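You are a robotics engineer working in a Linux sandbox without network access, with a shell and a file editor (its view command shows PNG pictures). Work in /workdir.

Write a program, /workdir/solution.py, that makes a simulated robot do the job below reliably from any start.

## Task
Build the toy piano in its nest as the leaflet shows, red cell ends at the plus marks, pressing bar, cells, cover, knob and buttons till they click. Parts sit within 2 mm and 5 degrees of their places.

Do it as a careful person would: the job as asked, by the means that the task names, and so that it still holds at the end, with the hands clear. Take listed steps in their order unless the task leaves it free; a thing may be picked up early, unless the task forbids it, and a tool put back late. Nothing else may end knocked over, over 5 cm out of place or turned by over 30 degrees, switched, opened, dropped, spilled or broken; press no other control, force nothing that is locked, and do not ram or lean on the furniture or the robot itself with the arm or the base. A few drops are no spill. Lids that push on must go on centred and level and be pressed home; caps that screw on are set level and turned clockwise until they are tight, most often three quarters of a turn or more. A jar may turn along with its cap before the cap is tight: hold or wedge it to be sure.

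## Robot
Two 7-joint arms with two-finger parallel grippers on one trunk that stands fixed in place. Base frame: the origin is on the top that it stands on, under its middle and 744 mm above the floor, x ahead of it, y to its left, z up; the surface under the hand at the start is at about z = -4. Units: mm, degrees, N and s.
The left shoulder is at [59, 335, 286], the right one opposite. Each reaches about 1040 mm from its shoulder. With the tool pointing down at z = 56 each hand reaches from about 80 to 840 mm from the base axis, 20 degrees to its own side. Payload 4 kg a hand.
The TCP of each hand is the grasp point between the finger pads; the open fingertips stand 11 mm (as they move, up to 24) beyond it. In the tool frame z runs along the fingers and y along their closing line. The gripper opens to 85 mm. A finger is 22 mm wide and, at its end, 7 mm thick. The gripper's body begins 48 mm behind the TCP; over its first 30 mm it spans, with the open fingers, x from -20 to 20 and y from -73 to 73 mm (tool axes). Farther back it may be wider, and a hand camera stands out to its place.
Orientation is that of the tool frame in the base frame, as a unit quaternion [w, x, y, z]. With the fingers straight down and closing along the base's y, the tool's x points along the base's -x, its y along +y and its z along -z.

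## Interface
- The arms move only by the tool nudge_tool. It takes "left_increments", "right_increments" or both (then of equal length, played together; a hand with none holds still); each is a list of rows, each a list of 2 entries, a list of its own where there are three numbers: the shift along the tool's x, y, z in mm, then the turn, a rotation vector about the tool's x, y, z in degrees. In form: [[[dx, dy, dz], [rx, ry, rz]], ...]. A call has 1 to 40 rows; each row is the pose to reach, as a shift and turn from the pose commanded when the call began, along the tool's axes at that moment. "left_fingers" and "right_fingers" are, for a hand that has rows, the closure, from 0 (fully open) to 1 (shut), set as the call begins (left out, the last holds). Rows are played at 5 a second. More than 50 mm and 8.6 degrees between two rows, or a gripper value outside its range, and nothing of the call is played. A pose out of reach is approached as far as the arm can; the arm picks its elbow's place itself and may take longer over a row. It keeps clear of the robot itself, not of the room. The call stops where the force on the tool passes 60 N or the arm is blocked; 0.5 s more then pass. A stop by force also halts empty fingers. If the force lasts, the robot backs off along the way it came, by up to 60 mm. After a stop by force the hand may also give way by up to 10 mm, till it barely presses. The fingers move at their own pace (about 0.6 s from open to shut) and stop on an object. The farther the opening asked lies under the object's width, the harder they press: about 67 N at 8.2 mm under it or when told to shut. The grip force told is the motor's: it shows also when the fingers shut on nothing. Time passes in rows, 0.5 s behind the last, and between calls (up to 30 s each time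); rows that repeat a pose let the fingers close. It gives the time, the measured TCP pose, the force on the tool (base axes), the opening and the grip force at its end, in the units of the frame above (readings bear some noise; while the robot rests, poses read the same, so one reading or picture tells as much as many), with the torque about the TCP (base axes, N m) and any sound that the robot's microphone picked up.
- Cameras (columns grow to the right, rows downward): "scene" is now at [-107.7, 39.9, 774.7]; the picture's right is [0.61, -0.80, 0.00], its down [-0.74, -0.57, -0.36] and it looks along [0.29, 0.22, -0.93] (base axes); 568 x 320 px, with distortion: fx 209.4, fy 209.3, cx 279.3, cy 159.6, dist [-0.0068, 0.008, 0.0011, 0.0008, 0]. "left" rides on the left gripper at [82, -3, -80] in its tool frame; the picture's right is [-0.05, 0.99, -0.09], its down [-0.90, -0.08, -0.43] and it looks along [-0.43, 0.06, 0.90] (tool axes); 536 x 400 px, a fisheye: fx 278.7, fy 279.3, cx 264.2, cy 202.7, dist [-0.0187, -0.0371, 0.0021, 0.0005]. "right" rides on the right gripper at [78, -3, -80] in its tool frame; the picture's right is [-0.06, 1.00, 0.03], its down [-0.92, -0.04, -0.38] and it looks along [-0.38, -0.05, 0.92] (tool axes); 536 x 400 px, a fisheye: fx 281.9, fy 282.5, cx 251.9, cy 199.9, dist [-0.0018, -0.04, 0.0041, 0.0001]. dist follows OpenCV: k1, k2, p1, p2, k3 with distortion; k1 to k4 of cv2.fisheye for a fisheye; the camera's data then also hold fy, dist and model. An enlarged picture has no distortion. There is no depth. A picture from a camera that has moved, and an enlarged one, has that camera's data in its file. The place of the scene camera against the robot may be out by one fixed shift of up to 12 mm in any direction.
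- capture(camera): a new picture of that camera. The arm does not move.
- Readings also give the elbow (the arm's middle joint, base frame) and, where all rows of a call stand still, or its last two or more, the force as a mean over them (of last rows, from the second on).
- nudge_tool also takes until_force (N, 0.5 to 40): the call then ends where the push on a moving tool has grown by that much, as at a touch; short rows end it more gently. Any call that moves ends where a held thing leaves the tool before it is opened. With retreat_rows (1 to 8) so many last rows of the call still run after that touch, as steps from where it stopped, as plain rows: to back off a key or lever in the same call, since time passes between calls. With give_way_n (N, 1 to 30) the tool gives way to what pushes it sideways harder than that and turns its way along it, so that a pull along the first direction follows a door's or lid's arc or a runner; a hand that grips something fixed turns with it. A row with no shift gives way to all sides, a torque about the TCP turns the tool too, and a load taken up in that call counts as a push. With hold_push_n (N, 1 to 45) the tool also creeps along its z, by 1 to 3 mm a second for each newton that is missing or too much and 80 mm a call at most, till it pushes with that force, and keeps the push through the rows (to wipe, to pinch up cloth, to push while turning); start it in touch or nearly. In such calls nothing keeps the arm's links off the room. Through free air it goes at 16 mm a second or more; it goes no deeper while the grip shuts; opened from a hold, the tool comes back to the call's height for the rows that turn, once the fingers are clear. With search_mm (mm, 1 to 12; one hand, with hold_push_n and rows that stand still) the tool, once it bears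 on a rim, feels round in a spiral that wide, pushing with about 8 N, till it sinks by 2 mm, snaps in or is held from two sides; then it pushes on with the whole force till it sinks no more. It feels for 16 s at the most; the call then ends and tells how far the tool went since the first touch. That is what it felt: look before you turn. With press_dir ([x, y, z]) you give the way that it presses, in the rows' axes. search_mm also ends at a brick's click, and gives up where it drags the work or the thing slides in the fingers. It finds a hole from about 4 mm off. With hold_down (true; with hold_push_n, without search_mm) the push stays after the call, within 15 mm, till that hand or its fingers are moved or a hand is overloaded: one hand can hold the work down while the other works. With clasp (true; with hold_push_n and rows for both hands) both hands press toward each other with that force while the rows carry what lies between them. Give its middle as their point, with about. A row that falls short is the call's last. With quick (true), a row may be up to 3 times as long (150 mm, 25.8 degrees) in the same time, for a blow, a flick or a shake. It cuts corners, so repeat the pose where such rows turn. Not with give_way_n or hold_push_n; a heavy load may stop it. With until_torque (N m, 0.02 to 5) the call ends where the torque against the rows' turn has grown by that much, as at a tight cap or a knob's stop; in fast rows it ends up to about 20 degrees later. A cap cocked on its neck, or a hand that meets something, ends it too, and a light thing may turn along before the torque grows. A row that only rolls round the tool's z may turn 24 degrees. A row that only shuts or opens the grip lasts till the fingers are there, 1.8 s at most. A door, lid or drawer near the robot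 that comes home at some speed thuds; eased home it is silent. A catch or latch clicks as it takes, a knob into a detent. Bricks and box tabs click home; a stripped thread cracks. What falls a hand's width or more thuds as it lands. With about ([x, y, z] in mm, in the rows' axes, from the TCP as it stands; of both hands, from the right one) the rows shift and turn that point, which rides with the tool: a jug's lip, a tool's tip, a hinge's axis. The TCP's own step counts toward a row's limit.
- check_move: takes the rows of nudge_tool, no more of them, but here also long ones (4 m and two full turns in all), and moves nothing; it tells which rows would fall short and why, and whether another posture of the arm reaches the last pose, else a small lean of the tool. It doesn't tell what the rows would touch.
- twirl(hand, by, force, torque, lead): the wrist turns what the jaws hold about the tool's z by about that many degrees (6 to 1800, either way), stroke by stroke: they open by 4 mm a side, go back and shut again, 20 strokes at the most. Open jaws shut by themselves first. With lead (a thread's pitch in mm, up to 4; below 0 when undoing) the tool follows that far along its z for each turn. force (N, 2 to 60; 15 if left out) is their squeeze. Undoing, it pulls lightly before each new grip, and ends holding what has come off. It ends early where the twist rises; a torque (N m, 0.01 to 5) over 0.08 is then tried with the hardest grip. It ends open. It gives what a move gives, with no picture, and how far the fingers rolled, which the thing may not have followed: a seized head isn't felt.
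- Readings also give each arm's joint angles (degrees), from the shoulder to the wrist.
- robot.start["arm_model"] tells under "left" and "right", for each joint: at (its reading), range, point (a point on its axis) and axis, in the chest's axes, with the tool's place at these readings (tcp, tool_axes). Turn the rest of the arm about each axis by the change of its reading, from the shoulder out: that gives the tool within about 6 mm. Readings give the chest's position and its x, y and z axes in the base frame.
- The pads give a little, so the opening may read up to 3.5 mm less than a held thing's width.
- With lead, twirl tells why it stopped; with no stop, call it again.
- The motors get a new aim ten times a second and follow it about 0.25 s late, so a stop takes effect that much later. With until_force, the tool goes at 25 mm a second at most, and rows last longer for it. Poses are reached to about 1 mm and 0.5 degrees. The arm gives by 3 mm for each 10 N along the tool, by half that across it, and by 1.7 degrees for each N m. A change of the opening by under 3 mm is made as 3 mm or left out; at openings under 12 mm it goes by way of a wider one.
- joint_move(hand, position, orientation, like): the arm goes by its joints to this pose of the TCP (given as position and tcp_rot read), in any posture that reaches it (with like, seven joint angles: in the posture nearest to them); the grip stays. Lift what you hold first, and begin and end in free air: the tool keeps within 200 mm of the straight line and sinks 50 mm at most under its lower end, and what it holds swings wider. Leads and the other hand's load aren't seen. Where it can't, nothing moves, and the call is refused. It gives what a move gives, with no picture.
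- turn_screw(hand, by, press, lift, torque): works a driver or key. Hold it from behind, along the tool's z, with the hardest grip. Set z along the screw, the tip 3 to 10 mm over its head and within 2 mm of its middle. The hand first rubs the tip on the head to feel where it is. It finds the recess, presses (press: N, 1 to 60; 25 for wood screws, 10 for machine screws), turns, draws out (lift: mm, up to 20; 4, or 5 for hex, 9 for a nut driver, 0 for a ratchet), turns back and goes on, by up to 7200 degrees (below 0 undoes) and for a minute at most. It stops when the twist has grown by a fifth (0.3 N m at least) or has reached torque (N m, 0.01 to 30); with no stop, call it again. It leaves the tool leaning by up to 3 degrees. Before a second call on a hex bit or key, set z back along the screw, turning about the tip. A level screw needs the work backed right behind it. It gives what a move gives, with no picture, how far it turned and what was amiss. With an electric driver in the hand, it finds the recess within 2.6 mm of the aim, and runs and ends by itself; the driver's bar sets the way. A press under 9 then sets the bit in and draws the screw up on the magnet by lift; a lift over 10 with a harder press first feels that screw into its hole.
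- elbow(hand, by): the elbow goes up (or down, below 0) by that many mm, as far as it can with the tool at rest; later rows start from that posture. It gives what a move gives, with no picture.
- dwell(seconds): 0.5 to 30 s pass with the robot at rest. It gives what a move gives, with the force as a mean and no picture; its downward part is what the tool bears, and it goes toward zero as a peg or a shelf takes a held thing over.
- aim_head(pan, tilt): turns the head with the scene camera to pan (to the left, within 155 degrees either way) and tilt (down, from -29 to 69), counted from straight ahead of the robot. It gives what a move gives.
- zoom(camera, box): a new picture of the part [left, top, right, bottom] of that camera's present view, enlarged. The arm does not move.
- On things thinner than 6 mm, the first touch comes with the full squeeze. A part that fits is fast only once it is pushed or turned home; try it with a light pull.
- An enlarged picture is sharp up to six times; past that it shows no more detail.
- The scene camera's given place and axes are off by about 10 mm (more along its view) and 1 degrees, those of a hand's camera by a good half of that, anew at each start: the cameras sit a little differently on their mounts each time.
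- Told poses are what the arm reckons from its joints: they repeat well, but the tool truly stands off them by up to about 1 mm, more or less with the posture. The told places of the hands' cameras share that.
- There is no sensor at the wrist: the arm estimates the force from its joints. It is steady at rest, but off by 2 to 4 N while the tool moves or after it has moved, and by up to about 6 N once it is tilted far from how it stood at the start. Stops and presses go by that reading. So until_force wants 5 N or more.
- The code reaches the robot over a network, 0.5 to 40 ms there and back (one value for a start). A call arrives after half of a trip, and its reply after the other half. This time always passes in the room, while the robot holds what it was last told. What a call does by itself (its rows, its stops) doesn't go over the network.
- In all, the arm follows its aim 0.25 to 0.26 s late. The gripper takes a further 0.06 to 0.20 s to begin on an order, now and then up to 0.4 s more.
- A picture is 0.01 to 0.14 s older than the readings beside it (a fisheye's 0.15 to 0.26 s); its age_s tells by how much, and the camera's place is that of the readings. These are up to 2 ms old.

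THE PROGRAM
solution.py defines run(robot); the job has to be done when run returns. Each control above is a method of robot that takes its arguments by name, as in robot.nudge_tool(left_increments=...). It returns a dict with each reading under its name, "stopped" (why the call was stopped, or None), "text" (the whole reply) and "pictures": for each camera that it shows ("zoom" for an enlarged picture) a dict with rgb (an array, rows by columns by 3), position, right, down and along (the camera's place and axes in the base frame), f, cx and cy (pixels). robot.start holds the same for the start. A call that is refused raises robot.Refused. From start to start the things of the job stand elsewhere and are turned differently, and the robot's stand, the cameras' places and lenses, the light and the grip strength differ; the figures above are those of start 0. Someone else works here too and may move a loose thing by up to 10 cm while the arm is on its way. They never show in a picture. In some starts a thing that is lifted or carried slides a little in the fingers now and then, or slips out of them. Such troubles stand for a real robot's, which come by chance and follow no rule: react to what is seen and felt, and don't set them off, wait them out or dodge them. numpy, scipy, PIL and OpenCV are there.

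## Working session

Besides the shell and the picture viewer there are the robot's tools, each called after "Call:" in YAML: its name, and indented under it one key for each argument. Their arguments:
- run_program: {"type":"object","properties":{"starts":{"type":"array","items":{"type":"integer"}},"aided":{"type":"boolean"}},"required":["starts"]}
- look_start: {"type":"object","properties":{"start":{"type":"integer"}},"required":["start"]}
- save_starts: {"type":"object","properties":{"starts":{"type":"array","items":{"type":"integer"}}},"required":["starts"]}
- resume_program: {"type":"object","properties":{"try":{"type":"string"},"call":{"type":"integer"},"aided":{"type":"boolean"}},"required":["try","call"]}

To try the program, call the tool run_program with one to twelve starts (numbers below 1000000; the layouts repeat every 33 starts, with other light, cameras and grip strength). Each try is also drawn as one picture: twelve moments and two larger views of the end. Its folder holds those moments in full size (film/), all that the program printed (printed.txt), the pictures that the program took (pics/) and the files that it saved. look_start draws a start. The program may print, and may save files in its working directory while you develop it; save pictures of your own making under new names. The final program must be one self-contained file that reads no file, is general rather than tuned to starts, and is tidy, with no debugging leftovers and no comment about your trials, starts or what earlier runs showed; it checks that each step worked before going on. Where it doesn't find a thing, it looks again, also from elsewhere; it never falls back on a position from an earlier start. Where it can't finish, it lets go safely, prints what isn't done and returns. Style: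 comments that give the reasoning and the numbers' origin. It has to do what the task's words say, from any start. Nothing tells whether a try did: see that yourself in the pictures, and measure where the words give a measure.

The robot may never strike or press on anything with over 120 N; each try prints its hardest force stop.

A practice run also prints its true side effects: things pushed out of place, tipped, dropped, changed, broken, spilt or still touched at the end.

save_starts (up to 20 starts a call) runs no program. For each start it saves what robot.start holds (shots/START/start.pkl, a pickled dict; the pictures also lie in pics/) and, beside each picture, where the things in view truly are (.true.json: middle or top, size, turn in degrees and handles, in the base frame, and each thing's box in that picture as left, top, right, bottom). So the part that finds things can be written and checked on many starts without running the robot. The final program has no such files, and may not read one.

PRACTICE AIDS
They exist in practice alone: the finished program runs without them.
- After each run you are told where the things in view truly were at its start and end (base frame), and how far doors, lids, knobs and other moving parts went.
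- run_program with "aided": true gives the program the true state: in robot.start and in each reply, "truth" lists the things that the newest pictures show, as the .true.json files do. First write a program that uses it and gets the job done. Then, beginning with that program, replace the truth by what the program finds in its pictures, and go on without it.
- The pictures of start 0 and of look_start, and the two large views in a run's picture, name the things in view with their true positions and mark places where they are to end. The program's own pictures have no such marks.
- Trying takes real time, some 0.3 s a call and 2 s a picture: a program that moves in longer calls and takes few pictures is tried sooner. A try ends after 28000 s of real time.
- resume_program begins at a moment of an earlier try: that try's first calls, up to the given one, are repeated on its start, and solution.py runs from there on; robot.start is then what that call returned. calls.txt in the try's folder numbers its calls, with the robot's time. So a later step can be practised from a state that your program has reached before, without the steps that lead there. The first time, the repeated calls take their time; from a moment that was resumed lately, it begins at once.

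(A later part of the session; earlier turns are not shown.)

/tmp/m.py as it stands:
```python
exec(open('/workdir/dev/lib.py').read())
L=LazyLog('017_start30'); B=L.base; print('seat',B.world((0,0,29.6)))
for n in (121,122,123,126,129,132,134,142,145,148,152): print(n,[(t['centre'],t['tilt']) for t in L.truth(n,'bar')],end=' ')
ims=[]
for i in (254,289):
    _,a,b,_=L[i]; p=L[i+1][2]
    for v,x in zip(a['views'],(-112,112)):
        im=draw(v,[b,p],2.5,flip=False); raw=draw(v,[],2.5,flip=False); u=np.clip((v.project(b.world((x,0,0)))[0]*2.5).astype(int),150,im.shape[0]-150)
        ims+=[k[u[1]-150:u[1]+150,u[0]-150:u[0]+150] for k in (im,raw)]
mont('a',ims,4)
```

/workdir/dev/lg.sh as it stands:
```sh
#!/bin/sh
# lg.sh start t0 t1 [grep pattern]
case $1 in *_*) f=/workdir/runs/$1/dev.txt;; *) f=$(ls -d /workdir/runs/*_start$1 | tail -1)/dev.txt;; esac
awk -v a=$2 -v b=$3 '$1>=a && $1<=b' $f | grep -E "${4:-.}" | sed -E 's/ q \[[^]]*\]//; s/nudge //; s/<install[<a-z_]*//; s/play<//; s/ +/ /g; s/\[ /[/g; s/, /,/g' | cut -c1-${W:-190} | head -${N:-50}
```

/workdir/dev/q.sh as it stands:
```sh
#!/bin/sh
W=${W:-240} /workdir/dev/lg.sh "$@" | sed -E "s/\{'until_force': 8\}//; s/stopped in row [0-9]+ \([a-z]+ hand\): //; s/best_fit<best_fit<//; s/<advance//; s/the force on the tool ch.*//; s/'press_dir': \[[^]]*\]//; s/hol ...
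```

```bash
cd /workdir && cat src/l_job.py
```

```text
# ---------------------------------------------------------------------------
# The job.
# ---------------------------------------------------------------------------
class Job:
    def __init__(self, rig, arms):
        self.rig, self.arms = rig, arms
        base = base_from_head(self.rig)
        columns = [(*arm.shoulder[:2], 63) for arm in self.arms] + [(-45, 0, 63)]
        self.room = Room(-4, base.pose @ shift(0, 235, -FLOOR_HEIGHT), columns)
        for arm, other in zip(self.arms, self.arms[::-1]):
            arm.room, arm.other = self.room, other
        # The arm that has the base at the handier distance measures it; the other one then only its own camera.
        first = min(self.arms, key=lambda arm: abs(np.linalg.norm((base.pose[:3, 3] - arm.shoulder)[:2]) - 400))
        base, redness = calibrate(first, base, (40, 40, 12, 5, 0.06), 3)
        self.room.table = base.pose[2, 3] - FLOOR_HEIGHT
        self.room.leaflet = base.pose @ shift(0, 243, -FLOOR_HEIGHT)
        base, more = calibrate(first.other, base, (0.7, 0.7, 0.7, 0.1, 0.001), 2)
        sheet, hues = read_leaflet(self.arms, base)
        self.room.leaflet = flat(*sheet.pose[:2, 3], self.room.table, yaw_of(base.pose))
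        self.parts = parts_list(hues, redness + more)
        self.piano = base       # the base with all that is built in so far
        self.table = Table(self.arms, base, self.parts)

    def seat(self, part, piano=None):
        piano = piano or self.piano
        pose = piano.pose @ part.seat
        pose[:3, 3] = piano.world(part.seat[:3, 3])
        return Body(part.kind.laid, pose, piano.scale)

    # Looking and planning ------------------------------------------------
    def look_from(self, body, cost):
        """A picture of the body from the cheapest place, by cost(arm, pose, the direction toward the camera)."""
        size = body.size
        places = [(arm, T, unit((T @ arm.mount)[:3, 3] - body.middle)) for arm in self.arms
                  for T in arm.outlooks(body.middle, 185 + 0.35 * size, 4 + size / 17)]
        places.sort(key=lambda place: cost(*place))
        # Where there is no way to one place, there is mostly none to its neighbours.
        for arm, T, _ in places[:2] + places[3::4]:
            with suppress(Setback):
                arm.travel(T, WIDE)
                return arm, arm.look(around(body.middle, size / 2 + 35))
        raise Setback("no camera can get over it")

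    def settle(self, part, guess, arm, view, found):
        """Takes the best of what was found for the part, or notes that it is not at the guessed place."""
        # Out of all attitudes, some will match half of the edges of nearly anything.
        # Once it has been sought in vain a few times, a poorer match has to do.
        least = (0.57 if part.astray and not part.kind.long else 0.33) - 0.04 * min(len(self.table.refuted[part.looks]), 3)
        found = [body for body in found if body.score > least and self.table.loose(part, body) and self.table.could_be(part, body)]
        part.located = bool(found)
        if not found:
            self.table.refuted[part.looks].append(guess)
            self.table.look_about(arm, guess)
            raise Setback("it is not where it was thought to be")
        part.body = max(found, key=lambda body: body.score - apart(body, guess) / 300)
        self.table.note(view, part.body.middle, part.kind.size / 2)
        self.table.forget(part.body)

    def inspect(self, part, rough):
        """Looks at an upright part from above, with the hand that is likely to take it, turned about as it will be then."""
        kind = part.kind
        carry = best_carry(*(holds(self.arms, kind, kind.grips, body, TAKE_GAP, lambda T, opening: 0)
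                             for body in (rough, self.seat(part))), part.failures)

        # A lamp's reflection can wash out a glossy top, so each look after a miss is from another side.
        misses = len(self.table.refuted[part.looks])
        sight = turn(X * 14 * min(misses, 1)) @ turn(Z * 137 * misses)

        def cost(arm, T, direction):
            likely = carry.manner and arm is carry.manner.arm
            return tilt_of(sight @ toward(direction)) + (gap(T, rough.pose @ carry.take)[1] / 12 if likely else arm.effort(T) / 4 + 20)

        arm, view = self.look_from(rough, cost)
        found = spot(view, part, self.room.table, rough.scale, rough.middle, 30, [replace(rough, score=1.0)])
        self.settle(part, rough, arm, view, found)
        part.body = best_fit(kind, part.body, [view], freedom(kind, 3, 5, 8), widths=(2, 1.2, 0.6, 0.3, 0.2))
        return [view]

    def examine(self, part, rough):
        """Looks at a part that may lie anyhow, from above and from both sides."""
        across = rough.pose[:3, 0 if part.kind is KEY else 1] * (1, 1, 0)
        views = []
        for wanted in (unit(Z + 0.55 * unit(across)), unit(Z - 0.55 * unit(across)), Z):
            arm, view = self.look_from(rough, lambda arm, T, direction: np.linalg.norm(direction - wanted) + arm.effort(T) / 150)
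            views.insert(0, view)
        self.settle(part, rough, arm, view, [fallen(views, part, rough, self.piano)])
        return views

    def plan(self, part, view):
        """The next carry, and the free spot where it ends if the seat is easier to get to from there."""
        kind, body = part.kind, part.body
        near = [self.piano] + part.bumps + self.table.neighbours(body)
        grips = kind.grips + (roomy_grips(kind.grips[0], body, near) if part.astray and kind in (BOARD, BAR) else [])

        def seen(T, opening):
            """On the piano, its model tells better than a picture what is in the way."""
            return 0 if covers(self.piano, body, -15) else clutter(view, body, T, opening)

        start = {}
        if tilt_of(body.pose) < 25:
            start = holds(self.arms, kind, grips, body, TAKE_GAP,
                          lambda T, opening: 12 * np.sqrt(crowding(raised(T, 1.5), opening, near)) + seen(T, opening))
            start = {manner: (cost + part.slip_cost(manner.tilt), grasp) for manner, (cost, grasp) in start.items()}
        end = holds(self.arms, kind, grips, self.seat(part).carried(shift(Z * kind.drop)), LEAVE_GAP,
                    lambda T, opening: 40 * np.sqrt(crowding(T, opening, [self.piano])))
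        direct = best_carry(start, end, part.failures)
        options = [(direct.cost, direct, None)]
        least = [min((cost for cost, _ in ways.values()), default=np.inf) for ways in (start, end)]
        # Each detour makes the next one dearer, the more so for a long part, which mostly goes back to its rack.
        # The thin board is hard to get off the bare table, so it goes there only as a last resort.
        detour = DETOUR * (1 + part.detours * (3 if kind.long else 1))
        if direct.cost > sum(least) + detour and (kind is not BOARD or direct.cost > 400):
            for pose in itertools.islice(self.table.free_spots(part, np.eye(4)), 0, 200, 5):
                there = holds(self.arms, kind, grips, replace(body, pose=pose), TAKE_GAP, lambda T, opening: 0)
                first, second = best_carry(start, there, part.failures), best_carry(there, end, part.failures)
                options.append((first.cost + second.cost + detour, first, pose))
                if options[-1][0] < sum(least) + detour + 8:
                    break
        if part.astray or not start:
            pinches = between_fins(kind.pinches, body, self.piano) if kind.long and covers(self.piano, body) else kind.pinches
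            pinch = best_pinch(self.arms, part, pinches, near, seen)
            options.append((pinch.cost + detour + least[1], pinch, None))
        cost, carry, pose = min(options, key=lambda option: option[0])
        if cost == np.inf:
            raise Setback("no hand can get at it")
        return carry, pose

    # Taking --------------------------------------------------------------
    def take(self, part, carry, views):
        arm, grip, kind, body = carry.manner.arm, carry.manner.grip, part.kind, part.body
        T, width = body.pose_at(grip.place[0]) @ carry.take, grip.width * body.scale
        arm.travel(raised(T, 45), width + TAKE_GAP)
        if arm.feel(raised(T, grip.depth + 16)) > 4:
            raise Setback("the hand met something above it")
        # This last picture, at a slant, gives the height, and shows whether the part is still there.
        views = views + [arm.look(body.world(body.shape.corners() * 1.1 + np.sign(body.shape.corners()) * 10))]
        body = replace(body, pivot=inv(body.pose) @ shift(body.middle) @ toward(views[0].eye - body.middle))
        body = fit(body, views, (1, 1, 6, 0, 0, 0, 0), search=(0, 0, span(9, 0.5), 0, 0, 0, 0))
        body = best_fit(kind, centred(body), views, freedom(kind, 1, 1, 3), [self.piano])
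        if not part.astray:
            # From above alone, a part that leans on something may seem to lean the other way.
            level = replace(body, pose=flat(*body.pose[:3, 3], yaw_of(body.pose)))
            spread = np.multiply(freedom(kind, 2, 5, min(1000 / kind.size, 15))[:6], (1, 1, 1, 1, 1, 0.3))
            body = second_opinion(kind, body, level, spread, views, freedom(kind, 1, 1, 3), [self.piano])
        body = fit(body, views[-1:], freedom(kind, 0.7, 0.2, 0.3), [self.piano], widths=(0.8, 0.5, 0.3, 0.2))
        if body.score < (0.45 if part.astray else 0.6):
            raise Setback("it does not lie as it was seen")
        part.body = body
        if part.home is None:
            part.home = flat(*body.pose[:3, 3], yaw_of(body.pose))
        T = body.pose_at(grip.place[0]) @ carry.take
        if arm.clearance(T) < -10:
            raise Setback("the hand has no room to take it that way")
        if arm.feel(raised(T, grip.depth + 5)) > 3 or arm.feel(T, 3) > max(grip.slack, (3.5 + kind.long) * part.astray):
            part.bumps.append(Body(fingertip_marks(arm.opening), arm.pose))
            raise Setback("the fingers met something beside it")
        if arm.pose[2, 3] > T[2, 3] + 0.7:
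            # Pressed on what it lies on with 10 to 15 N, the pads do not ride up over a thin part.
            arm.move(shift(Z * (-4 if kind is BOARD else -2.5)) @ arm.aim)
        try:
            arm.close_on(width, kind.squeeze)
        finally:
            if arm.opening > width + 3:
                part.bumps.append(Body(fingertip_marks(arm.opening), raised(arm.pose, 5)))
        # The pads centre it and square it up; what else the hand was off by stays.
        off = inv(T) @ arm.pose
        off = shift(off[:3, 3] * (1, 0, 1)) @ turn(rotvec(off) * Y)
        arm.load, arm.droop = Body(kind.laid, inv(carry.leave @ off), body.scale), kind.droop

    def hand_over(self, kind, giver, T, pinch, grasp):
        """The other hand takes the part in the air, from its top side."""
        taker, width = giver.other, pinch.width * giver.load.scale
        giver.travel(T)
        U = giver.pose @ giver.load.pose @ grasp
        taker.parked = False
        taker.fly(U @ shift(Z * -90), width + MEET_GAP)
        try:
            if taker.feel(U) > 3:
                raise Setback("the hands do not get close enough to each other")
            taker.close_on(width, kind.squeeze)
            taker.load, taker.droop, giver.load = replace(giver.load, pose=inv(grasp)), 2 * kind.droop, None
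        finally:
            free = giver if taker.load else taker
            free.grip(free.opening + MEET_GAP)
            free.move(free.aim @ shift(Z * -90), 12)

    # Setting down --------------------------------------------------------
    def set_aside(self, part, arm, pose):
        T = pose @ inv(arm.load.pose)
        arm.travel(T)
        if arm.feel(shift(Z * 12) @ T) > 3:
            raise Setback("something is in the way on the free spot")
        arm.feel(shift(Z * -6) @ T, 2)
        part.body, part.bumps = replace(arm.load, pose=pose), []
        part.astray |= part.kind.long
        arm.release(TAKE_GAP)

    def put_down(self, part, arm):
        """Sets the held part on a free spot: upright if the grasp allows, else as it lay."""
        attitude = np.eye(4) if stands_up(inv(arm.load.pose)) else turn(rotvec(turn(Z * -yaw_of(part.body.pose)) @ part.body.pose))
        spots = list(itertools.islice(self.table.free_spots(part, attitude), 300))
        costs = [arm.strain(WIDE, pose @ inv(arm.load.pose), shift(Z * 90) @ pose @ inv(arm.load.pose))
                 + i / 10 + 200 * (part.kind is BOARD and i > 1) for i, pose in enumerate(spots)]
        if min(costs, default=np.inf) == np.inf:
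            raise Setback("there is no free spot to set it down")
        self.set_aside(part, arm, spots[int(np.argmin(costs))])

    def measure(self, part, arm):
        """Finds the held part and the piano in the same pictures, so that the arm's own errors cancel; gives the seat."""
        kind, expected = part.kind, arm.load.carried(arm.pose)
        views = arm.look_over(expected) + [arm.look(around(self.seat(part).middle, 75))]
        expected = replace(expected, pivot=inv(arm.load.pose) @ shift(Z * 20))
        doubt, widths = (2, 0.5, 1, 1, 3, 0 if kind.repeat == ROUND else 1, 0), (0.8, 0.5, 0.3, 0.2)
        load = best_fit(kind, expected, views, doubt, widths=widths, search=(span(4, 0.5), 0, span(2, 0.5), 0, span(3, 0.5), 0, 0))
        # It may have slid or swung in the plane of the pads.
        load = second_opinion(kind, load, load, (6, 0, 4, 0, 8, 0), views, doubt)
        if load.score < 0.4:
            raise Setback("it does not sit in the fingers as it was taken")
        arm.load = load.carried(inv(arm.pose))
        return self.seat(part, fit(self.piano, views, (0.7, 0.7, 0.5, 0.1, 0.1, 0.15, 0), [load], widths=widths))

    def lined_up(self, part, arm):
        """Whether the held part is right over its seat: it sinks just as well where it has slid off beside its pins."""
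        seat = self.measure(part, arm)
        load = arm.load.carried(arm.pose)
        return part.kind.misfit(load, seat.carried(shift(Z * (load.pose - seat.pose)[2, 3]))) < 3

    def insert(self, part, arm):
        """Lowers the held part onto its pins or into its rim by feel, presses it if it should click, and lets go."""
        kind, seat = part.kind, self.seat(part)

        def target(height):
            return shift(Z * height) @ seat.pose @ inv(arm.load.pose)

        def jammed():
            return arm.pose[2, 3] > target(max(kind.drop + 1.5, kind.entry - 3.5))[2, 3]

        if kind.long:
            carry_askew(arm, target(kind.entry + 20))
        arm.travel(target(kind.entry + 20))
        arm.move(target(kind.entry + 20), 12)
        seat = self.measure(part, arm)
        for attempt in range(3):
            arm.feel(target(kind.entry + 4))
            seat = self.measure(part, arm)
            arm.move(target(kind.entry + 2))
            arm.feel(target(kind.drop or -1.5), 2)
            if not jammed():
                break
            if attempt:
                arm.press(10, search_mm=3)
                if self.rig.clicked or not jammed() and self.lined_up(part, arm):
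                    break
            arm.ease()
            arm.feel(shift(Z * (target(kind.entry + 4) - arm.aim)[2, 3]) @ arm.aim)
        else:
            raise Setback("it jams above its seat")
        if kind.clicks:
            # Pushed harder than they squeeze, the pads would slide down the part.
            with suppress(Setback):
                arm.press_till_click(min(float(arm.read("grip_force")) + 6, 45))
        arm.release(LEAVE_GAP)

    def check_seat(self, part, arm, proud):
        """Looks whether the part lies on its seat, or up to that far above it. One picture tells the height to 2 mm."""
        arm.move(arm.aloft(arm.aim))
        arm.grip(70)
        seat = self.seat(part)
        views, widths = arm.look_over(seat), (0.8, 0.5, 0.3, 0.2)
        piano = fit(self.piano, views, (0.7, 0.7, 0.5, 0.1, 0.1, 0.15, 0), [seat], widths=widths)
        seat = self.seat(part, piano)
        refit = partial(best_fit, BAR) if part.kind is BAR else fit
        part.body = refit(centred(seat), views, freedom(part.kind, 1, 1, 2), [piano],
                          search=(span(2, 0.5), span(2, 0.5), np.arange(-1, proud + 3, 0.5), 0, 0, 0, 0))
        height = np.clip((part.body.pose - seat.pose)[2, 3], 0, proud)
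        if part.body.score < 0.6 or part.kind.misfit(part.body, seat.carried(shift(Z * height))) > 3 + proud / 4:
            part.astray = True
            raise Setback("it has come to lie off its seat")

    def press_home(self, part):
        """Presses on the middle of the part's top with shut fingertips, till it clicks.

        Upright, their flat ends keep it level; tilted, they bear with one corner, and may cock it.
        """
        top = part.body.world((0, part.kind.grips[0].place[1], part.kind.shape.corners()[-1, 2]))
        ways = []
        for arm, heading, tilt in itertools.product(self.arms, range(0, 360, 15), (0, 3, 10, 20, 30, 40)):
            T = shift(top) @ hand_pose(heading, tilt) @ shift(min(2 * tilt, 10), 0, -fingertip(0))
            ways.append((arm.strain(0, T, shift(Z * 70) @ T) + 10 * tilt + arm.effort(T), arm, T))
        _, arm, T = min(ways, key=lambda way: way[0])
        arm.travel(T, 0)
        arm.feel(shift(Z * 8) @ T)
        arm.feel(shift(Z * -4) @ T, 2)
        arm.press_till_click(50)
        arm.ease()
        arm.move(shift(Z * 25) @ arm.aim, 8)
        if not self.rig.clicked:
            if part.kind is BAR and part.astray:
                # It looks the same from below, but clicks only the right way up.
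                part.body = turned(part.body, DOWN)
            part.astray = True
            raise Setback("it does not click")

    # One part after the other --------------------------------------------
    def advance(self, part):
        """Takes the part once, and brings it to its seat or to a better place."""
        self.table.tune(part)
        rough = part.body
        if not part.located:
            rough, part.bumps = self.table.next_sighting(part), []
        views = (self.examine if part.astray else self.inspect)(part, rough)
        # What has merely fallen onto its seat is lifted and set down properly.
        if not (part.kind.clicks or part.dropped) and part.kind.misfit(part.body, self.seat(part)) < 2.5:
            part.seated = True
            return
        carry, aside = self.plan(part, views[0])
        arm = carry.manner.arm
        part.failures.append(carry.manner)
        part.dropped = False
        self.take(part, carry, views)
        part.detours += isinstance(carry.manner.grip, Pinch) or aside is not None
        if isinstance(carry.manner.grip, Pinch):
            if not stands_up(carry.leave) and (place := meeting(arm, part.kind)):
                self.hand_over(part.kind, arm, *place)
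                arm = arm.other
            self.put_down(part, arm)
        elif aside is not None:
            self.set_aside(part, arm, aside)
        else:
            self.insert(part, arm)
            if not part.kind.clicks:
                self.check_seat(part, arm, 0)
            elif not self.rig.clicked:
                self.check_seat(part, arm, 4)
                self.press_home(part)
            part.seated = True
        part.failures.pop()

    def let_go(self, part):
        """Leaves both hands empty and clear, whatever went wrong."""
        for arm in sorted(self.arms, key=lambda arm: arm.load is not None):
            if arm.load and arm.holding:
                with suppress(Setback):
                    arm.ease()
                    self.put_down(part, arm)
            if arm.load and arm.holding:
                with suppress(Setback):
                    arm.feel(shift(Z * (self.room.table - arm.aim[2, 3])) @ arm.aim, 10)
            if arm.load:
                last = arm.load.carried(arm.pose)
                part.body = Body(last.shape, flat(*last.pose[:2, 3], self.room.table + 20, yaw_of(last.pose)), last.scale)
                part.astray, part.bumps = True, []
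                part.dropped = (last.pose - self.seat(part).pose)[2, 3] > 30
            if arm.load or arm.aloft(arm.pose)[2, 3] > arm.pose[2, 3] + 10:
                arm.release(LEAVE_GAP)

    def install(self, part):
        setbacks, self.rig.clicked = 0, False
        for _ in range(16):
            try:
                self.advance(part)
            except Setback as setback:
                print(f"{part.name}: {setback}")
                with suppress(Setback):
                    self.let_go(part)
                setbacks += 1
                part.astray |= setbacks > 4
                # Pulling at a part that has clicked home would lift the piano out of its nest.
                part.seated = part.kind.clicks and self.rig.clicked
            if part.seated:
                shape = self.piano.shape.joined(part.kind.laid, part.seat[:3, 3])
                self.piano = replace(self.piano, shape=shape)
                self.room.tallest = max(self.room.tallest, self.piano.world(shape.corners())[:, 2].max() - self.room.table)
                return
        raise Lost(f"the {part.name} could not be fitted")

    def build(self):
        while self.table.unseen.mean() > 0.1 and self.table.survey(1):
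            pass
        try:
            for part in self.parts:
                self.install(part)
            print("The piano is built.")
        except Lost as loss:
            print(f"Stopped, as {loss}. Not fitted: {', '.join(part.name for part in self.parts if not part.seated)}.")
        for arm in self.arms:
            with suppress(Setback):
                arm.park()


def run(robot):
    rig = Rig(robot)
    arms = [Arm(rig, side) for side in ("left", "right")]
    for _ in range(3):
        try:
            return Job(rig, arms).build()
        except Setback as setback:
            print(f"Setting up: {setback}")
    print("Nothing is built.")
```

```bash
cd /workdir && W=200 dev/q.sh 039_start228 679 730 | head -70
```

```text
 679.9 c388 r grip<check_seat 3 p [325.0,74.4,84.7] F [-0.5,-0.1,-0.3] o 69.9 0.1 
 679.9 view 124 right look_over<check_seat
 679.9 view 125 right look_over<check_seat
 679.9 fit#337 check_seat [124,125] sc 0.92 n 538 d [-0.71 0.76 0.39] [-0.06 0.06 -0.12] s 0.948
 679.9 fit#338 check_seat [124,125] sc 0.98 n 274 d [-0.17 0.2 0.43] [0.07 -0. 0.27] s 0.948
 679.9 TRY ck390 key bar 
 684.3 c391 r fly<travel<look_from 17 p [436.2,123.5,137.6] F [1.1,0.0,0.1] o 84.9 0.0 
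 688.3 c392 r fly<travel<look_from 17 p [535.5,157.7,184.9] F [-0.2,-0.2,1.3] o 84.9 0.2 
 688.3 view 126 right look_from<inspect
 688.3 spot 126 key bar 0.57[574 124] 0.25[574 123] 0.51[574 124] 0.60[574 126]
 688.3 spot 126 key bar 0.27[574 125] 0.51[574 124] 0.50[574 124]
 688.3 fit#340 inspect [126] sc 0.91 n 392 d [-0.89 -0.22 -1. ] [-2.92 -1.37 -0.09] s 0.948
 688.3 fit#341 inspect [126] sc 0.07 n 62 d [0.07 0.02 0. ] [0. 0. 0.] s 0.948
 688.3 fit#342 inspect [126] sc 0.06 n 62 d [0.01 -0. 0. ] [0. 0. 0.] s 0.948
 688.3 fit#343 inspect [126] sc 0.14 n 62 d [0.58 -0.01 0. ] [0. 0. 0.] s 0.948
 688.3 fit#344 inspect [126] sc 0.17 n 62 d [-0.17 0. -0. ] [0. 0. 0.] s 0.948
 688.3 fit#345 inspect [126] sc 0.12 n 62 d [0.39 0. 0. ] [0. 0. 0.] s 0.948
 688.3 fit#346 inspect [126] sc 0.17 n 62 d [-0.25 -0.04 -0. ] [0. 0. 0.] s 0.948
 688.3 fit#347 inspect [126] sc 0.35 n 62 d [0.15 0.03 0. ] [0. 0. 0.] s 0.948
 688.3 fit#348 inspect [126] sc 0.35 n 62 d [-0.6 0. -0. ] [0. 0. 0.] s 0.948
 688.3 fit#349 inspect [126] sc 0.34 n 62 d [0.46 -0.02 0. ] [0. 0. 0.] s 0.948
 688.3 fit#350 inspect [126] sc 0.94 n 62 d [0.95 -0.03 0. ] [0. 0. 0.] s 0.948
 688.3 fit#351 inspect [126] sc 0.93 n 62 d [-0.01 -0.02 -0. ] [0. 0. 0.] s 0.948
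 688.3 fit#352 inspect [126] sc 0.91 n 62 d [-0.96 -0.03 0. ] [0. 0. 0.] s 0.948
 688.3 fit#353 inspect [126] sc 0.28 n 62 d [0. 0.02 0. ] [0. 0. 0.] s 0.948
 688.3 fit#354 inspect [126] sc 0.31 n 62 d [0.44 0.01 0. ] [0. 0. 0.] s 0.948
 688.3 fit#355 inspect [126] sc 0.33 n 62 d [-0.22 0.01 -0. ] [0. 0. 0.] s 0.948
 688.3 fit#356 inspect [126] sc 0.30 n 62 d [-0.96 0.03 0. ] [0. 0. 0.] s 0.948
 688.3 fit#357 inspect [126] sc 0.18 n 62 d [0.12 -0.03 -0. ] [0. 0. 0.] s 0.948
 688.3 fit#358 inspect [126] sc 0.23 n 62 d [0.12 0.01 0. ] [0. 0. 0.] s 0.948
 688.3 fit#359 inspect [126] sc 0.21 n 62 d [-0.61 0.01 -0. ] [0. 0. 0.] s 0.948
 688.3 fit#360 inspect [126] sc 0.07 n 62 d [0.03 0.01 -0. ] [0. 0. 0.] s 0.948
 688.3 fit#361 inspect [126] sc 0.19 n 62 d [0.84 -0.04 0. ] [0. 0. 0.] s 0.948
 688.3 fit#362 inspect [126] sc 0.91 n 392 d [-0.21 0.02 -0.11] [-0.2 -0.37 -0.03] s 0.948
 688.3 PLAN key bar [574.34 124.25 12.89] tilt 2 right Grip [28 0] 14 0 0 41 
 694.6 c394 r fly<travel<take 14 p [570.2,98.2,80.4] F [0.7,0.5,0.6] o 21.6 0.1 
 696.5 c395 r move<feel<take 7  p [571.4,98.7,58.1] F [0.2,1.5,1.3] o 21.6 0.0 
 696.5 view 127 right take
 696.5 fit#364 take [126,127] sc 0.65 n 776 d [-1.13 -0.64 6.3 ] [-0. 0. 0.] s 0.948
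 696.5 fit#365 take [126,127] sc 0.86 n 772 d [-1.28 -0.45 -1.36] [-4.94 -0.34 -0.14] s 0.948
 696.5 fit#366 take [126,127] sc 0.13 n 124 d [0.13 0.06 -0. ] [0. 0. 0.] s 0.948
 696.5 fit#367 take [126,127] sc 0.16 n 124 d [-0.05 0.03 0. ] [0. 0. 0.] s 0.948
 696.5 fit#368 take [126,127] sc 0.26 n 124 d [0.67 -0.06 0. ] [0. 0. 0.] s 0.948
 696.5 fit#369 take [126,127] sc 0.27 n 124 d [0.09 -0.07 -0. ] [0. 0. 0.] s 0.948
 696.5 fit#370 take [126,127] sc 0.30 n 124 d [-0.13 -0.1 -0. ] [0. 0. 0.] s 0.948
 696.5 fit#371 take [126,127] sc 0.29 n 124 d [-0.48 -0.08 0. ] [0. 0. 0.] s 0.948
 696.5 fit#372 take [126,127] sc 0.26 n 124 d [0.06 0.03 0. ] [0. 0. 0.] s 0.948
 696.5 fit#373 take [126,127] sc 0.24 n 124 d [-0.59 0.06 -0. ] [0. 0. 0.] s 0.948
 696.5 fit#374 take [126,127] sc 0.18 n 124 d [-0.24 0.08 0. ] [0. 0. 0.] s 0.948
 696.5 fit#375 take [126,127] sc 0.56 n 124 d [0.83 -0.09 -0. ] [0. 0. 0.] s 0.948
```

```bash
cd /workdir && W=200 dev/q.sh 039_start228 696 790 | grep -v " n 124 \| n 62 \| n 186 " | head -70; cat dev/m.py | head -40
```

```text
 696.5 c395 r move<feel<take 7  p [571.4,98.7,58.1] F [0.2,1.5,1.3] o 21.6 0.0 
 696.5 view 127 right take
 696.5 fit#364 take [126,127] sc 0.65 n 776 d [-1.13 -0.64 6.3 ] [-0. 0. 0.] s 0.948
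 696.5 fit#365 take [126,127] sc 0.86 n 772 d [-1.28 -0.45 -1.36] [-4.94 -0.34 -0.14] s 0.948
 696.5 fit#387 take [126,127] sc 0.69 n 780 d [-0.21 0.48 0.54] [4.45 0.19 0.04] s 0.948
 696.5 fit#388 second_opinion [126,127] sc 0.65 n 776 d [0.06 0.59 0.2 ] [4.63 -0.01 0.11] s 0.948
 696.5 fit#410 second_opinion [126,127] sc 0.84 n 772 d [-0.01 -0.83 0.01] [-7.87 -0.09 -0.06] s 0.948
 696.5 fit#411 take [127] sc 0.85 n 388 d [-1.08 -0.62 -0.05] [0.08 -0.07 -0.11] s 0.948
# m.py cols scale run:item ...  (item vN or fN[.k])
exec(open('/workdir/dev/lib.py').read())
cols,sc=int(sys.argv[1]),float(sys.argv[2]); ims=[]; cur=None
for a in sys.argv[3:]:
    if ':' in a: r,a=a.split(':'); r=r if '_' in r else int(r)
    if r!=cur: L=None; L=LazyLog(r); cur=r
    if a[0]=='v': ims.append(draw(L.view(int(a[1:])),[],sc,text='%s %s'%(r,a)))
    else:
        i,_,k=a[1:].partition('.'); e=L[int(i)]; ims.append(draw(e[1]['views'][int(k or 0)],[e[2]],sc,e[1].get('others',()),text='%s %s'%(r,a)))
mont('a',ims,cols)
```

```bash
cd /workdir && N=400 W=200 dev/q.sh 039_start228 696.6 790 | grep -v " n 124 \| n 62 \| n 186 \|fit#.*fallen" | head -60; cat dev/lg.sh; python3 dev/m.py 2 1 039_start228:f362 f411 v128 v129
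```

```text
 699.7 c397 r move<feel<take 9  p [569.8,96.2,49.8] F [0.4,0.0,0.3] o 21.6 0.0 
 701.4 c398 r move<feel<take 6  p [570.1,96.3,38.6] F [0.0,-0.7,2.6] o 21.6 0.0 
 702.9 c399 r grip<close_on<take 3 p [571.2,96.8,38.5] F [-0.2,-0.8,2.3] o 3.2 0.1 
 702.9 SETBACK key bar: the fingers closed to 3.2 mm with 0 N on a part 13.3 mm wide
 704.2 c400 r grip<release<let_go 3 p [571.2,96.7,38.5] F [-0.1,-0.9,2.2] o 12.4 0.2 
 705.6 c401 r release<let_go 4 p [567.8,96.4,63.5] F [-1.2,0.7,-0.3] o 12.4 0.0 
 705.6 TRY ck401 key bar 
 710.3 c402 r fly<park<travel 20 p [562.6,-469.7,198.7] F [-0.8,-0.5,0.9] o 12.4 0.1 
 712.0 c403 elbow r park<travel<look_from 0 p [563.2,-469.3,198.3] F [0.3,0.8,0.3] o 12.4 0.0 {'right hand out of reach,approached as far as the arm can': 'row 1'}
 713.1 c404 r move<fly<park 3 p [562.8,-468.2,197.3] F [0.2,0.8,0.5] o 12.4 0.0 
 717.4 c405 r fly<park<travel 19 p [140.9,-783.6,309.7] F [0.1,0.9,0.3] o 12.4 0.1 
 719.5 c406 elbow r park<travel<look_from 0 p [140.9,-783.5,310.0] F [0.2,-0.1,0.6] o 12.4 0.0 {'right hand out of reach,approached as far as the arm can': 'row 1'}
 720.6 c407 r move<fly<park 3 p [139.7,-783.0,309.9] F [0.9,-0.8,0.3] o 12.4 0.0 
 724.8 c408 l fly<travel<look_from 16 p [546.8,516.8,235.7] F [1.7,0.6,0.4] o 84.9 0.0 
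 728.3 c409 l fly<travel<look_from 15 p [568.7,79.1,179.1] F [0.1,-0.3,-1.9] o 84.9 0.0 
 728.3 view 128 left look_from<inspect
 728.3 spot 128 key bar 0.25[584 117] 0.21[584 117]
 728.3 view 129 left look_about<settle<inspect
 728.3 spot 129 key bar 0.23[584 117]
 728.3 SETBACK key bar: it is not where it was thought to be
 728.3 TRY ck411 key bar 
 733.5 c412 l fly<travel<survey 11 p [465.2,36.3,266.6] F [-0.4,0.0,-2.7] o 84.9 0.0 
 733.5 view 130 left survey<next_sighting
 733.5 spot 130 cell 1 0.37[387 -179] 0.32[437 -25]
 733.5 spot 130 speaker 0.85[581 -172]
 733.5 spot 130 key bar 0.59[583 120] 0.51[583 120]
 738.0 c414 l fly<travel<look_from 11 p [571.3,36.4,159.7] F [1.1,0.3,-3.1] o 84.9 0.0 
 738.0 view 131 left look_from<inspect
 738.0 spot 131 key bar 0.39[587 119] 0.31[587 119] 0.26[586 116] 0.43[587 119]
 738.0 spot 131 key bar 0.38[587 119] 0.27[586 116]
 738.0 fit#416 inspect [131] sc 0.74 n 392 d [-3.99 0.76 -4.83] [0.87 -7.36 -0.25] s 0.948
 738.0 fit#438 inspect [131] sc 0.77 n 392 d [-1.51 0.05 -0.8 ] [0.14 -2.32 -0.13] s 0.948
 738.0 PLAN key bar [586.08 116.8 8.52] tilt 12 left Grip [28 0] 14 0 13 57 
 743.0 c416 l fly<travel<take 9 p [583.0,136.2,81.3] F [1.5,1.0,-1.2] o 21.6 0.0 
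 744.9 c417 l move<feel<take 7  p [584.2,136.3,58.2] F [0.6,1.0,1.3] o 21.6 0.1 
 744.9 view 132 left take
 744.9 fit#440 take [131,132] sc 0.74 n 695 d [0. -0.02 -0.21] [-0. -0. -0.] s 0.948
 744.9 fit#441 take [131,132] sc 0.76 n 693 d [0.19 0.03 0.02] [0.45 0.52 0.03] s 0.948
 744.9 fit#442 take [131,132] sc 0.23 n 93 d [-0.36 -0.07 0. ] [0. 0. 0.] s 0.948
 744.9 fit#443 take [131,132] sc 0.24 n 93 d [0.3 -0.05 0. ] [0. 0. 0.] s 0.948
 744.9 fit#444 take [131,132] sc 0.22 n 93 d [-0.22 -0.01 0. ] [0. 0. 0.] s 0.948
 744.9 fit#445 take [131,132] sc 0.21 n 93 d [0.2 0.03 0. ] [0. 0. 0.] s 0.948
 744.9 fit#446 take [131,132] sc 0.22 n 93 d [0.03 0. -0. ] [0. 0. 0.] s 0.948
 744.9 fit#447 take [131,132] sc 0.24 n 93 d [-0.13 0.01 0. ] [0. 0. 0.] s 0.948
 744.9 fit#448 take [131,132] sc 0.40 n 93 d [0.37 0. 0. ] [0. 0. 0.] s 0.948
 744.9 fit#449 take [131,132] sc 0.39 n 93 d [-0.51 0.03 0. ] [0. 0. 0.] s 0.948
 744.9 fit#450 take [131,132] sc 0.24 n 93 d [-0.3 0.13 0. ] [0. 0. 0.] s 0.948
 744.9 fit#451 take [131,132] sc 0.38 n 93 d [0.54 0.01 0. ] [0. 0. 0.] s 0.948
 744.9 fit#452 take [131,132] sc 0.40 n 93 d [0.04 0. -0. ] [0. 0. 0.] s 0.948
 744.9 fit#453 take [131,132] sc 0.39 n 93 d [-0.81 0.01 0. ] [0. 0. 0.] s 0.948
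 744.9 fit#454 take [131,132] sc 0.27 n 93 d [-0.66 0.04 0. ] [0. 0. 0.] s 0.948
 744.9 fit#455 take [131,132] sc 0.19 n 93 d [0.82 -0.01 -0. ] [0. 0. 0.] s 0.948
 744.9 fit#456 take [131,132] sc 0.18 n 93 d [0.02 0. 0. ] [0. 0. 0.] s 0.948
 744.9 fit#457 take [131,132] sc 0.17 n 93 d [-0.76 0.01 0. ] [0. 0. 0.] s 0.948
 744.9 fit#458 take [131,132] sc 0.03 n 93 d [0.06 -0. 0. ] [0. 0. 0.] s 0.948
 744.9 fit#459 take [131,132] sc 0.07 n 93 d [0.17 0.02 0. ] [0. 0. 0.] s 0.948
 744.9 fit#460 take [131,132] sc 0.08 n 93 d [-0.34 0. 0. ] [0. 0. 0.] s 0.948
 744.9 fit#461 take [131,132] sc 0.01 n 93 d [0.02 -0. 0. ] [0. 0. 0.] s 0.948
 744.9 fit#462 take [131,132] sc 0.01 n 93 d [0.06 -0.01 0. ] [0. 0. 0.] s 0.948
 744.9 fit#463 take [131,132] sc 0.76 n 693 d [0.08 0. -0. ] [0.16 0.31 0.01] s 0.948
#!/bin/sh
# lg.sh start t0 t1 [grep pattern]
case $1 in *_*) f=/workdir/runs/$1/dev.txt;; *) f=$(ls -d /workdir/runs/*_start$1 | tail -1)/dev.txt;; esac
awk -v a=$2 -v b=$3 '$1>=a && $1<=b' $f | grep -E "${4:-.}" | sed -E 's/ q \[[^]]*\]//; s/nudge //; s/<install[<a-z_]*//; s/play<//; s/ +/ /g; s/\[ /[/g; s/, /,/g' | cut -c1-${W:-190} | head -${N:-50}
```

View /workdir/v/a.png

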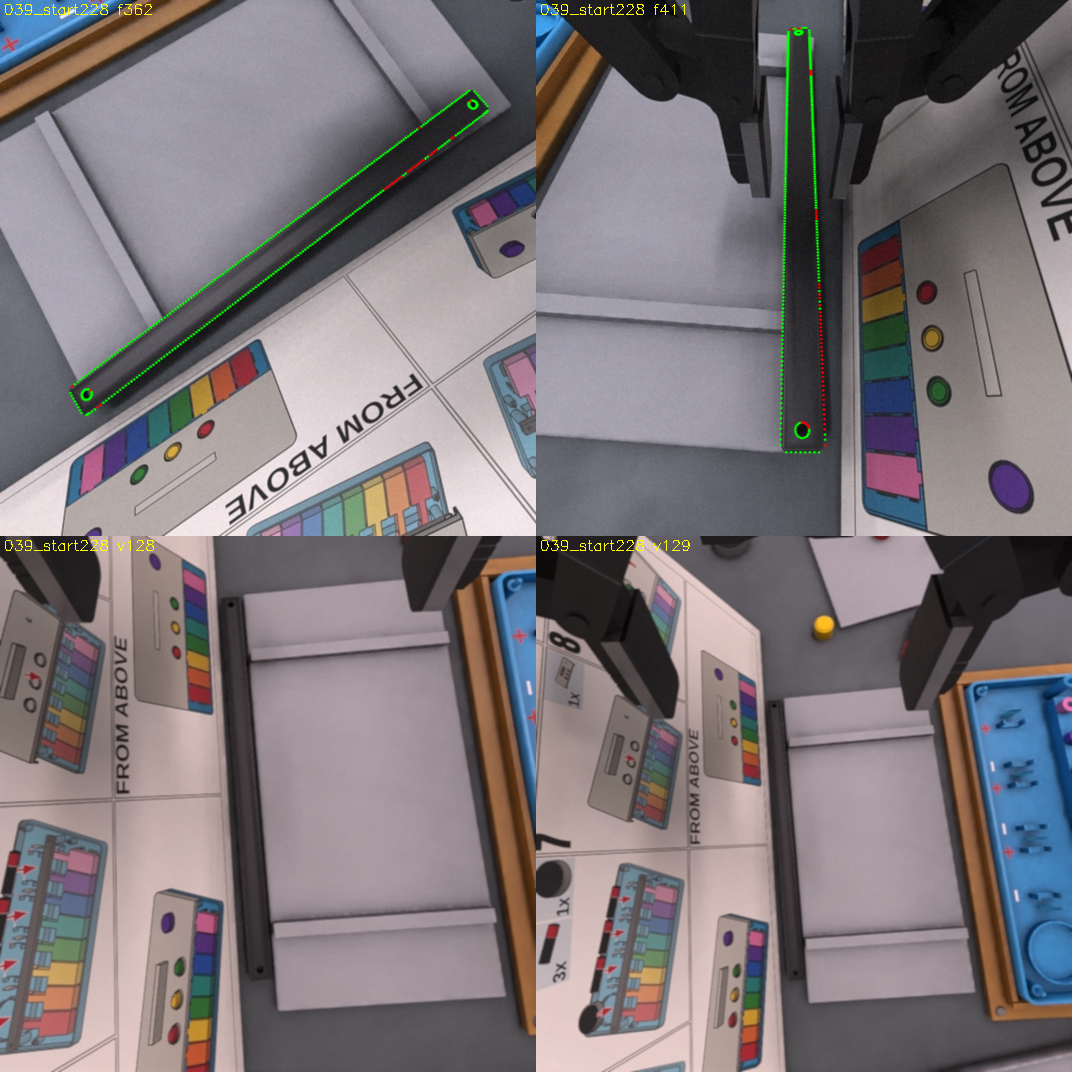

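```bash
cd /workdir && cat dev/hooks.py | head -120; cat dev/lib.py | head -70
```

```text
# ======== dev hooks ========
import pickle as _pk, time as _tm, traceback as _tb, sys as _sys
np.set_printoptions(suppress=True,linewidth=200,precision=2)
LOG=[]; _memo={}; _keep=[]; _OUT=open('dev.txt','w'); RIG=[None]; NV=[0]
def D(*a):
    _print('%6.1f'%(RIG[0].readings['time'] if RIG[0] else 0),*a,file=_OUT,flush=True)
def _conv(o):
    if isinstance(o,(Shape,View)):
        if o.__dict__.get('_rec',(0,))[0]!=id(o):
            d={k:v for k,v in o.__dict__.items() if k!='_rec'}
            if isinstance(o,View):
                d={k:v for k,v in d.items() if k in('rgb','f','centre','size','pose','blockers','n','who','time')}; d['rgb']=cv2.imencode('.png',o.rgb)[1].tobytes()
            o._rec=(id(o),{'__c':type(o).__name__,**_conv(d)})
        return o._rec[1]
    if isinstance(o,Body): return {'__c':'Body',**_conv(o.__dict__)}
    if isinstance(o,dict): return {k:_conv(v) for k,v in o.items()}
    if isinstance(o,(list,tuple)): return [_conv(v) for v in o]
    if isinstance(o,np.ndarray): return o.copy()
    return o
Shape.__getstate__=lambda s:{k:v for k,v in s.__dict__.items() if k!='_rec'}
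def _who(n=2):
    f=_sys._getframe(n); out=[]
    while f and len(out)<3:
        if not f.f_code.co_name.startswith(('<','_')): out.append(f.f_code.co_name)
        f=f.f_back
    return '<'.join(out)
_look=Arm.look
def _look2(self,*a,**k):
    v=_look(self,*a,**k); v.n=NV[0]; NV[0]+=1; v.who=self.side+' '+_who(); v.time=self.rig.readings['time']; LOG.append(('view',_conv(v),self.rig.readings.get('truth'))); D(' view',v.n,v.who); return v
Arm.look=_look2
_fit=fit
def fit(body,views,doubt,others=(),search=None,**k):
    r=_fit(body,views,doubt,others,search,**k); E=inv(body.pose)@r.pose
    if _who().startswith(('pinned_down','marks_found')) or 'fallen' in _who() or (_who().startswith('best_fit') and len(body.shape.rows)==len(STRIP.shape.rows)): return r
    LOG.append(('fit',_conv(dict(body=body,views=views,doubt=doubt,others=list(others),search=search,**k)),_conv(r),_who()))
    D('  fit#%d'%(len(LOG)-1),_who(),[getattr(v,'n',-1) for v in views],'sc %.2f n %d'%(r.score,r.count),'d',E[:3,3],rotvec(E),'s %.3f'%r.scale); return r
_bf=best_fit
def best_fit(kind,body,views,doubt,others=(),**k):
    r=_bf(kind,body,views,doubt,others,**k); E=inv(body.pose)@r.pose
    if kind is STRIP:
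        LOG.append(('fit',_conv(dict(body=replace(body,shape=r.shape),views=views,doubt=doubt,others=list(others),**k)),_conv(r),_who()))
        D('  fit#%d'%(len(LOG)-1),_who(),[getattr(v,'n',-1) for v in views],'sc %.2f n %d'%(r.score,r.count),'d',E[:3,3],rotvec(E),'curl',[c for c in range(-60,30) if strip_shape(c) is r.shape])
    return r
_spot=spot
def spot(view,part,*a,**k):
    r=_spot(view,part,*a,**k)
    if r: D('  spot',view.n,part.name,' '.join('%.2f%s'%(b.score,b.middle[:2].round().astype(int)) for b in r))
    return r
_call=Rig.call
def _call2(self,name,**a):
    RIG[0]=self
    try: r=_call(self,name,**a)
    except Setback as e: D('REFUSED',e); raise
    self.n=getattr(self,'n',0)+1
    if name in('nudge_tool','joint_move','elbow'):
        h=a.get('hand') or ('left' if 'left_increments' in a else 'right')
        extra={k:v for k,v in r.items() if 'joints allow' not in k and 'stops so far' not in k and not k.startswith(('left_','right_','chest','head')) and k not in('text','time','pictures','truth','stopped')}
        D('   c%d'%self.n,name[:5],h[0],_who(3),len(a.get(h+'_increments',[])),{k:np.round(v,2).tolist() for k,v in a.items() if not k.endswith(('increments','fingers')) and name=='nudge_tool'} or '','p',r[h+'_position'],'F',r[h+'_ft_force'],'o',r[h+'_opening'],r[h+'_grip_force'],'q',np.round(r[h+'_joint angles']).astype(int).tolist(),('STOP '+str(r['stopped'])) if r['stopped'] else '',extra or '')
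    return r
Rig.call=_call2
_print=print
def print(*a,**k):
    if 'DROPS' not in globals(): _print(*a,**k)
    if not k: D('SETBACK' if 'is built' not in str(a[0]) else 'DONE',*a)
def _wrap(cls,name,before=None,after=None):
    f=getattr(cls,name)
    def _w(*a,**k):
        if before: before(*a)
        r=f(*a,**k)
        if after: after(r,*a)
        return r
    setattr(cls,name,_w)
class _P(_pk.Pickler):
    def persistent_id(s,o):
        if o is RIG[0].robot: return 'robot'
        if isinstance(o,Kind): return [k for k,v in globals().items() if v is o][0]
        if isinstance(o,type) and globals().get(o.__name__) is o: return o.__name__
def _ck(job,part):
    job.rig.readings['pictures']=None; job.rig.readings.pop('truth',None)
    for a in job.arms: a.lens={**a.lens,'rgb':np.zeros(a.lens['rgb'].shape[:2]+(0,))}
    if not any(e[0]=='base' for e in LOG):
        LOG.append(('base',_conv(job.table.base))); D('PARTS',[p.name for p in job.parts],[yaw_of(p.seat) for p in job.parts if p.kind is CELL],job.piano.scale,job.piano.pose[:3,3],yaw_of(job.piano.pose))
    with open('ck%d.pkl'%job.rig.n,'wb') as f: _P(f).dump(job)
    D('TRY ck%d'%job.rig.n,part.name,'astray'*part.astray)
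_wrap(Job,'advance',_ck)
def _plan(r,job,part,v):
    c,s=r; m=c.manner; D('PLAN',part.name,part.body.middle,'tilt %.0f'%tilt_of(part.body.pose),m.arm.side,type(m.grip).__name__,np.array(m.grip.place),m.grip.width,m.heading,m.tilt,'%.0f'%c.cost,'' if s is None else ('ASIDE',s[:3,3]))
_wrap(Job,'plan',None,_plan)
_fallen=fallen
def fallen(views,part,guess,piano):
    t=_tm.process_time(); r=_fallen(views,part,guess,piano); LOG.append(('fallen',_conv(dict(views=views,others=[piano],kind=part.kind.name,hue=part.hue,guess=guess)),_conv(r),''))
    D('FALLEN #%d'%(len(LOG)-1),part.name,[v.n for v in views],'sc %.2f n %d'%(r.score,r.count),r.middle,'up',r.pose[2,:3],'cpu %.0f'%(_tm.process_time()-t),[(t['centre'],t['tilt']) for t in RIG[0].readings.get('truth') or [] if t['name'].split()[-1]==part.kind.name.split()[-1] and np.linalg.norm(t['centre']-r.middle)<60]); return r
if 'DROPS' in globals():
    _play=Arm.play; _cur=[None]; _wrap(Job,'advance',lambda j,p:_cur.__setitem__(0,p))
    _goal={}; _done=set()
    def _ins(job,p,arm):
        if p.name not in _done and any(n in p.name for n in DROPS):
            _done.add(p.name); rng=np.random.default_rng(int(abs(arm.pose[0,3])*10+RIG[0].readings['time']*10)); seat=job.seat(p).pose[:2,3]
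            _goal[p.name]=(seat,np.linalg.norm((arm.pose@arm.load.pose)[:2,3]-seat)*(1-rng.uniform(*globals().get('SHARE',(0.3,0.97)))))
    _wrap(Job,'insert',_ins)
    def _play2(self,poses,opening=None,**o):
        if self.load and _cur[0].name in _goal:
            seat,d=_goal[_cur[0].name]; ks=[k for k,T in enumerate(poses) if np.linalg.norm((T@self.load.pose)[:2,3]-seat)<d+25]
            if ks:
                k=max(ks[0],1); del _goal[_cur[0].name]; _play(self,poses[:k]); D('DROPPED',_cur[0].name); return _play(self,poses[k:k+4]+[poses[:k+4][-1]]*2,max(self.opening+8,12.5))
        return _play(self,poses,opening,**o)
    Arm.play=_play2
if 'CK' in globals():
    def run(robot):
        import io,base64,zlib
        u=_pk.Unpickler(io.BytesIO(zlib.decompress(base64.b64decode(CK)))); u.persistent_load=lambda k: robot if k=='robot' else globals()[k]
        job=u.load(); RIG[0]=job.rig; job.rig.readings.update(robot.start); job.table.bare=np.uint8(job.table.bare)
        for p in job.parts:
            for k,v in Part('',KEY,None).__dict__.items(): p.__dict__.setdefault(k,v)
        if 'resumed' in globals(): return resumed(job)
        job.table.unseen,un=job.table.unseen*0,job.table.unseen
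        def _once(j,p):
            if un is not None and not hasattr(j,'_u'): j._u=1; j.table.unseen=un
        job.__dict__.pop('_u',None); _wrap(Job,'install',_once); job.build()
import os,glob,pickle,sys,time,json
exec(''.join(open(f).read() for f in sorted(glob.glob('/workdir/src/*.py'))))
np.set_printoptions(suppress=True,linewidth=170,precision=2)
def draw(v,bodies,sc=1.0,others=(),flip=True,text=''):
    im=cv2.resize(v.rgb[:,:,::-1],None,fx=sc,fy=sc,interpolation=cv2.INTER_CUBIC if sc>=1 else cv2.INTER_AREA)
    for b in bodies:
        e=visible_edges(b,v,others)
        if len(e.index)<1: continue
        find_edges(e,1); m,w=nearest_edges(e,np.zeros(len(e.uv)),.2)
        for u,k in zip(e.uv,w): cv2.circle(im,tuple(int(round(((x+.5)*sc-.5)*8)) for x in u),5,(0,255,0) if k>.15 else (0,0,255),-1,cv2.LINE_AA,3)
    if flip: im=im[::-1,::-1].copy()
    cv2.putText(im,text,(3,14),0,0.5,(0,255,255),1); return im
def mont(name,ims,cols):
    ims=list(ims); H=max(i.shape[0] for i in ims);W=max(i.shape[1] for i in ims)
    ims=[cv2.copyMakeBorder(i,0,H-i.shape[0],0,W-i.shape[1],0) for i in ims]
    while len(ims)%cols: ims.append(ims[0]*0)
    cv2.imwrite('/workdir/v/'+name+'.png',np.vstack([np.hstack(ims[i:i+cols]) for i in range(0,len(ims),cols)]))
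def truth(s): return json.load(open(f'/workdir/shots/{s%33}/pics/000_scene.true.json'))['things']
SC=np.load('/workdir/dev/scales.npy')
def rundir(s): return sorted(glob.glob(f'/workdir/runs/*_start{s}'))[-1] if isinstance(s,int) else '/workdir/runs/'+s
def loadlog(s):
    memo={}
    def un(o):
        if isinstance(o,dict):
            if '__c' not in o: return {k:un(v) for k,v in o.items()}
            if id(o) not in memo:
                d={k:un(v) for k,v in o.items() if k!='__c'}
                if o['__c']=='View':
                    x=View(dict(rgb=cv2.imdecode(np.frombuffer(d.pop('rgb'),np.uint8),1),f=d['f'],cx=d['centre'][0],cy=d['centre'][1]),d['pose'],d['blockers'])
                else: x=object.__new__(globals()[o['__c']])
                x.__dict__.update(d); memo[id(o)]=x
            return memo[id(o)]
        if isinstance(o,(list,tuple)): return [un(v) for v in o]
        return o
    raw=pickle.load(open(rundir(s)+'/log.pkl','rb')); return un(raw)
def views(L,who=''): return [e[1] for e in L if e[0]=='view' and who in e[1].who]
class LazyLog:
    def __init__(s,r): s.raw=pickle.load(open(rundir(r)+'/log.pkl','rb')); s.memo={}
    def un(s,o):
        if isinstance(o,dict):
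            if '__c' not in o: return {k:s.un(v) for k,v in o.items()}
            if id(o) not in s.memo:
                d={k:s.un(v) for k,v in o.items() if k!='__c'}
                if o['__c']=='View': x=View(dict(rgb=cv2.imdecode(np.frombuffer(d.pop('rgb'),np.uint8),1),f=d['f'],cx=d['centre'][0],cy=d['centre'][1]),d['pose'],d['blockers'])
                else: x=object.__new__(globals()[o['__c']])
                x.__dict__.update(d); s.memo[id(o)]=x
            return s.memo[id(o)]
        if isinstance(o,(list,tuple)): return [s.un(v) for v in o]
        return o
    def __getitem__(s,i): return s.un(s.raw[i])
    def ev(s,n): return [e for e in s.raw if e[0]=='view' and e[1]['n']==n][0]
    def view(s,n): return s.un(s.ev(n)[1])
    def truth(s,n,name=''): return [t for t in s.ev(n)[2] or [] if name in t['name']]
    def ns(s,who): return [e[1]['n'] for e in s.raw if e[0]=='view' and who in e[1]['who']]
    @property
    def base(s): return s.un([e for e in s.raw if e[0]=='base'][0][1])
def loadck(r,n):
    u=pickle.Unpickler(open(rundir(r)+'/ck%d.pkl'%n,'rb')); u.persistent_load=lambda k: None if k=='robot' else globals()[k]
    job=u.load(); job.table.bare=np.uint8(job.table.bare); return job
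```

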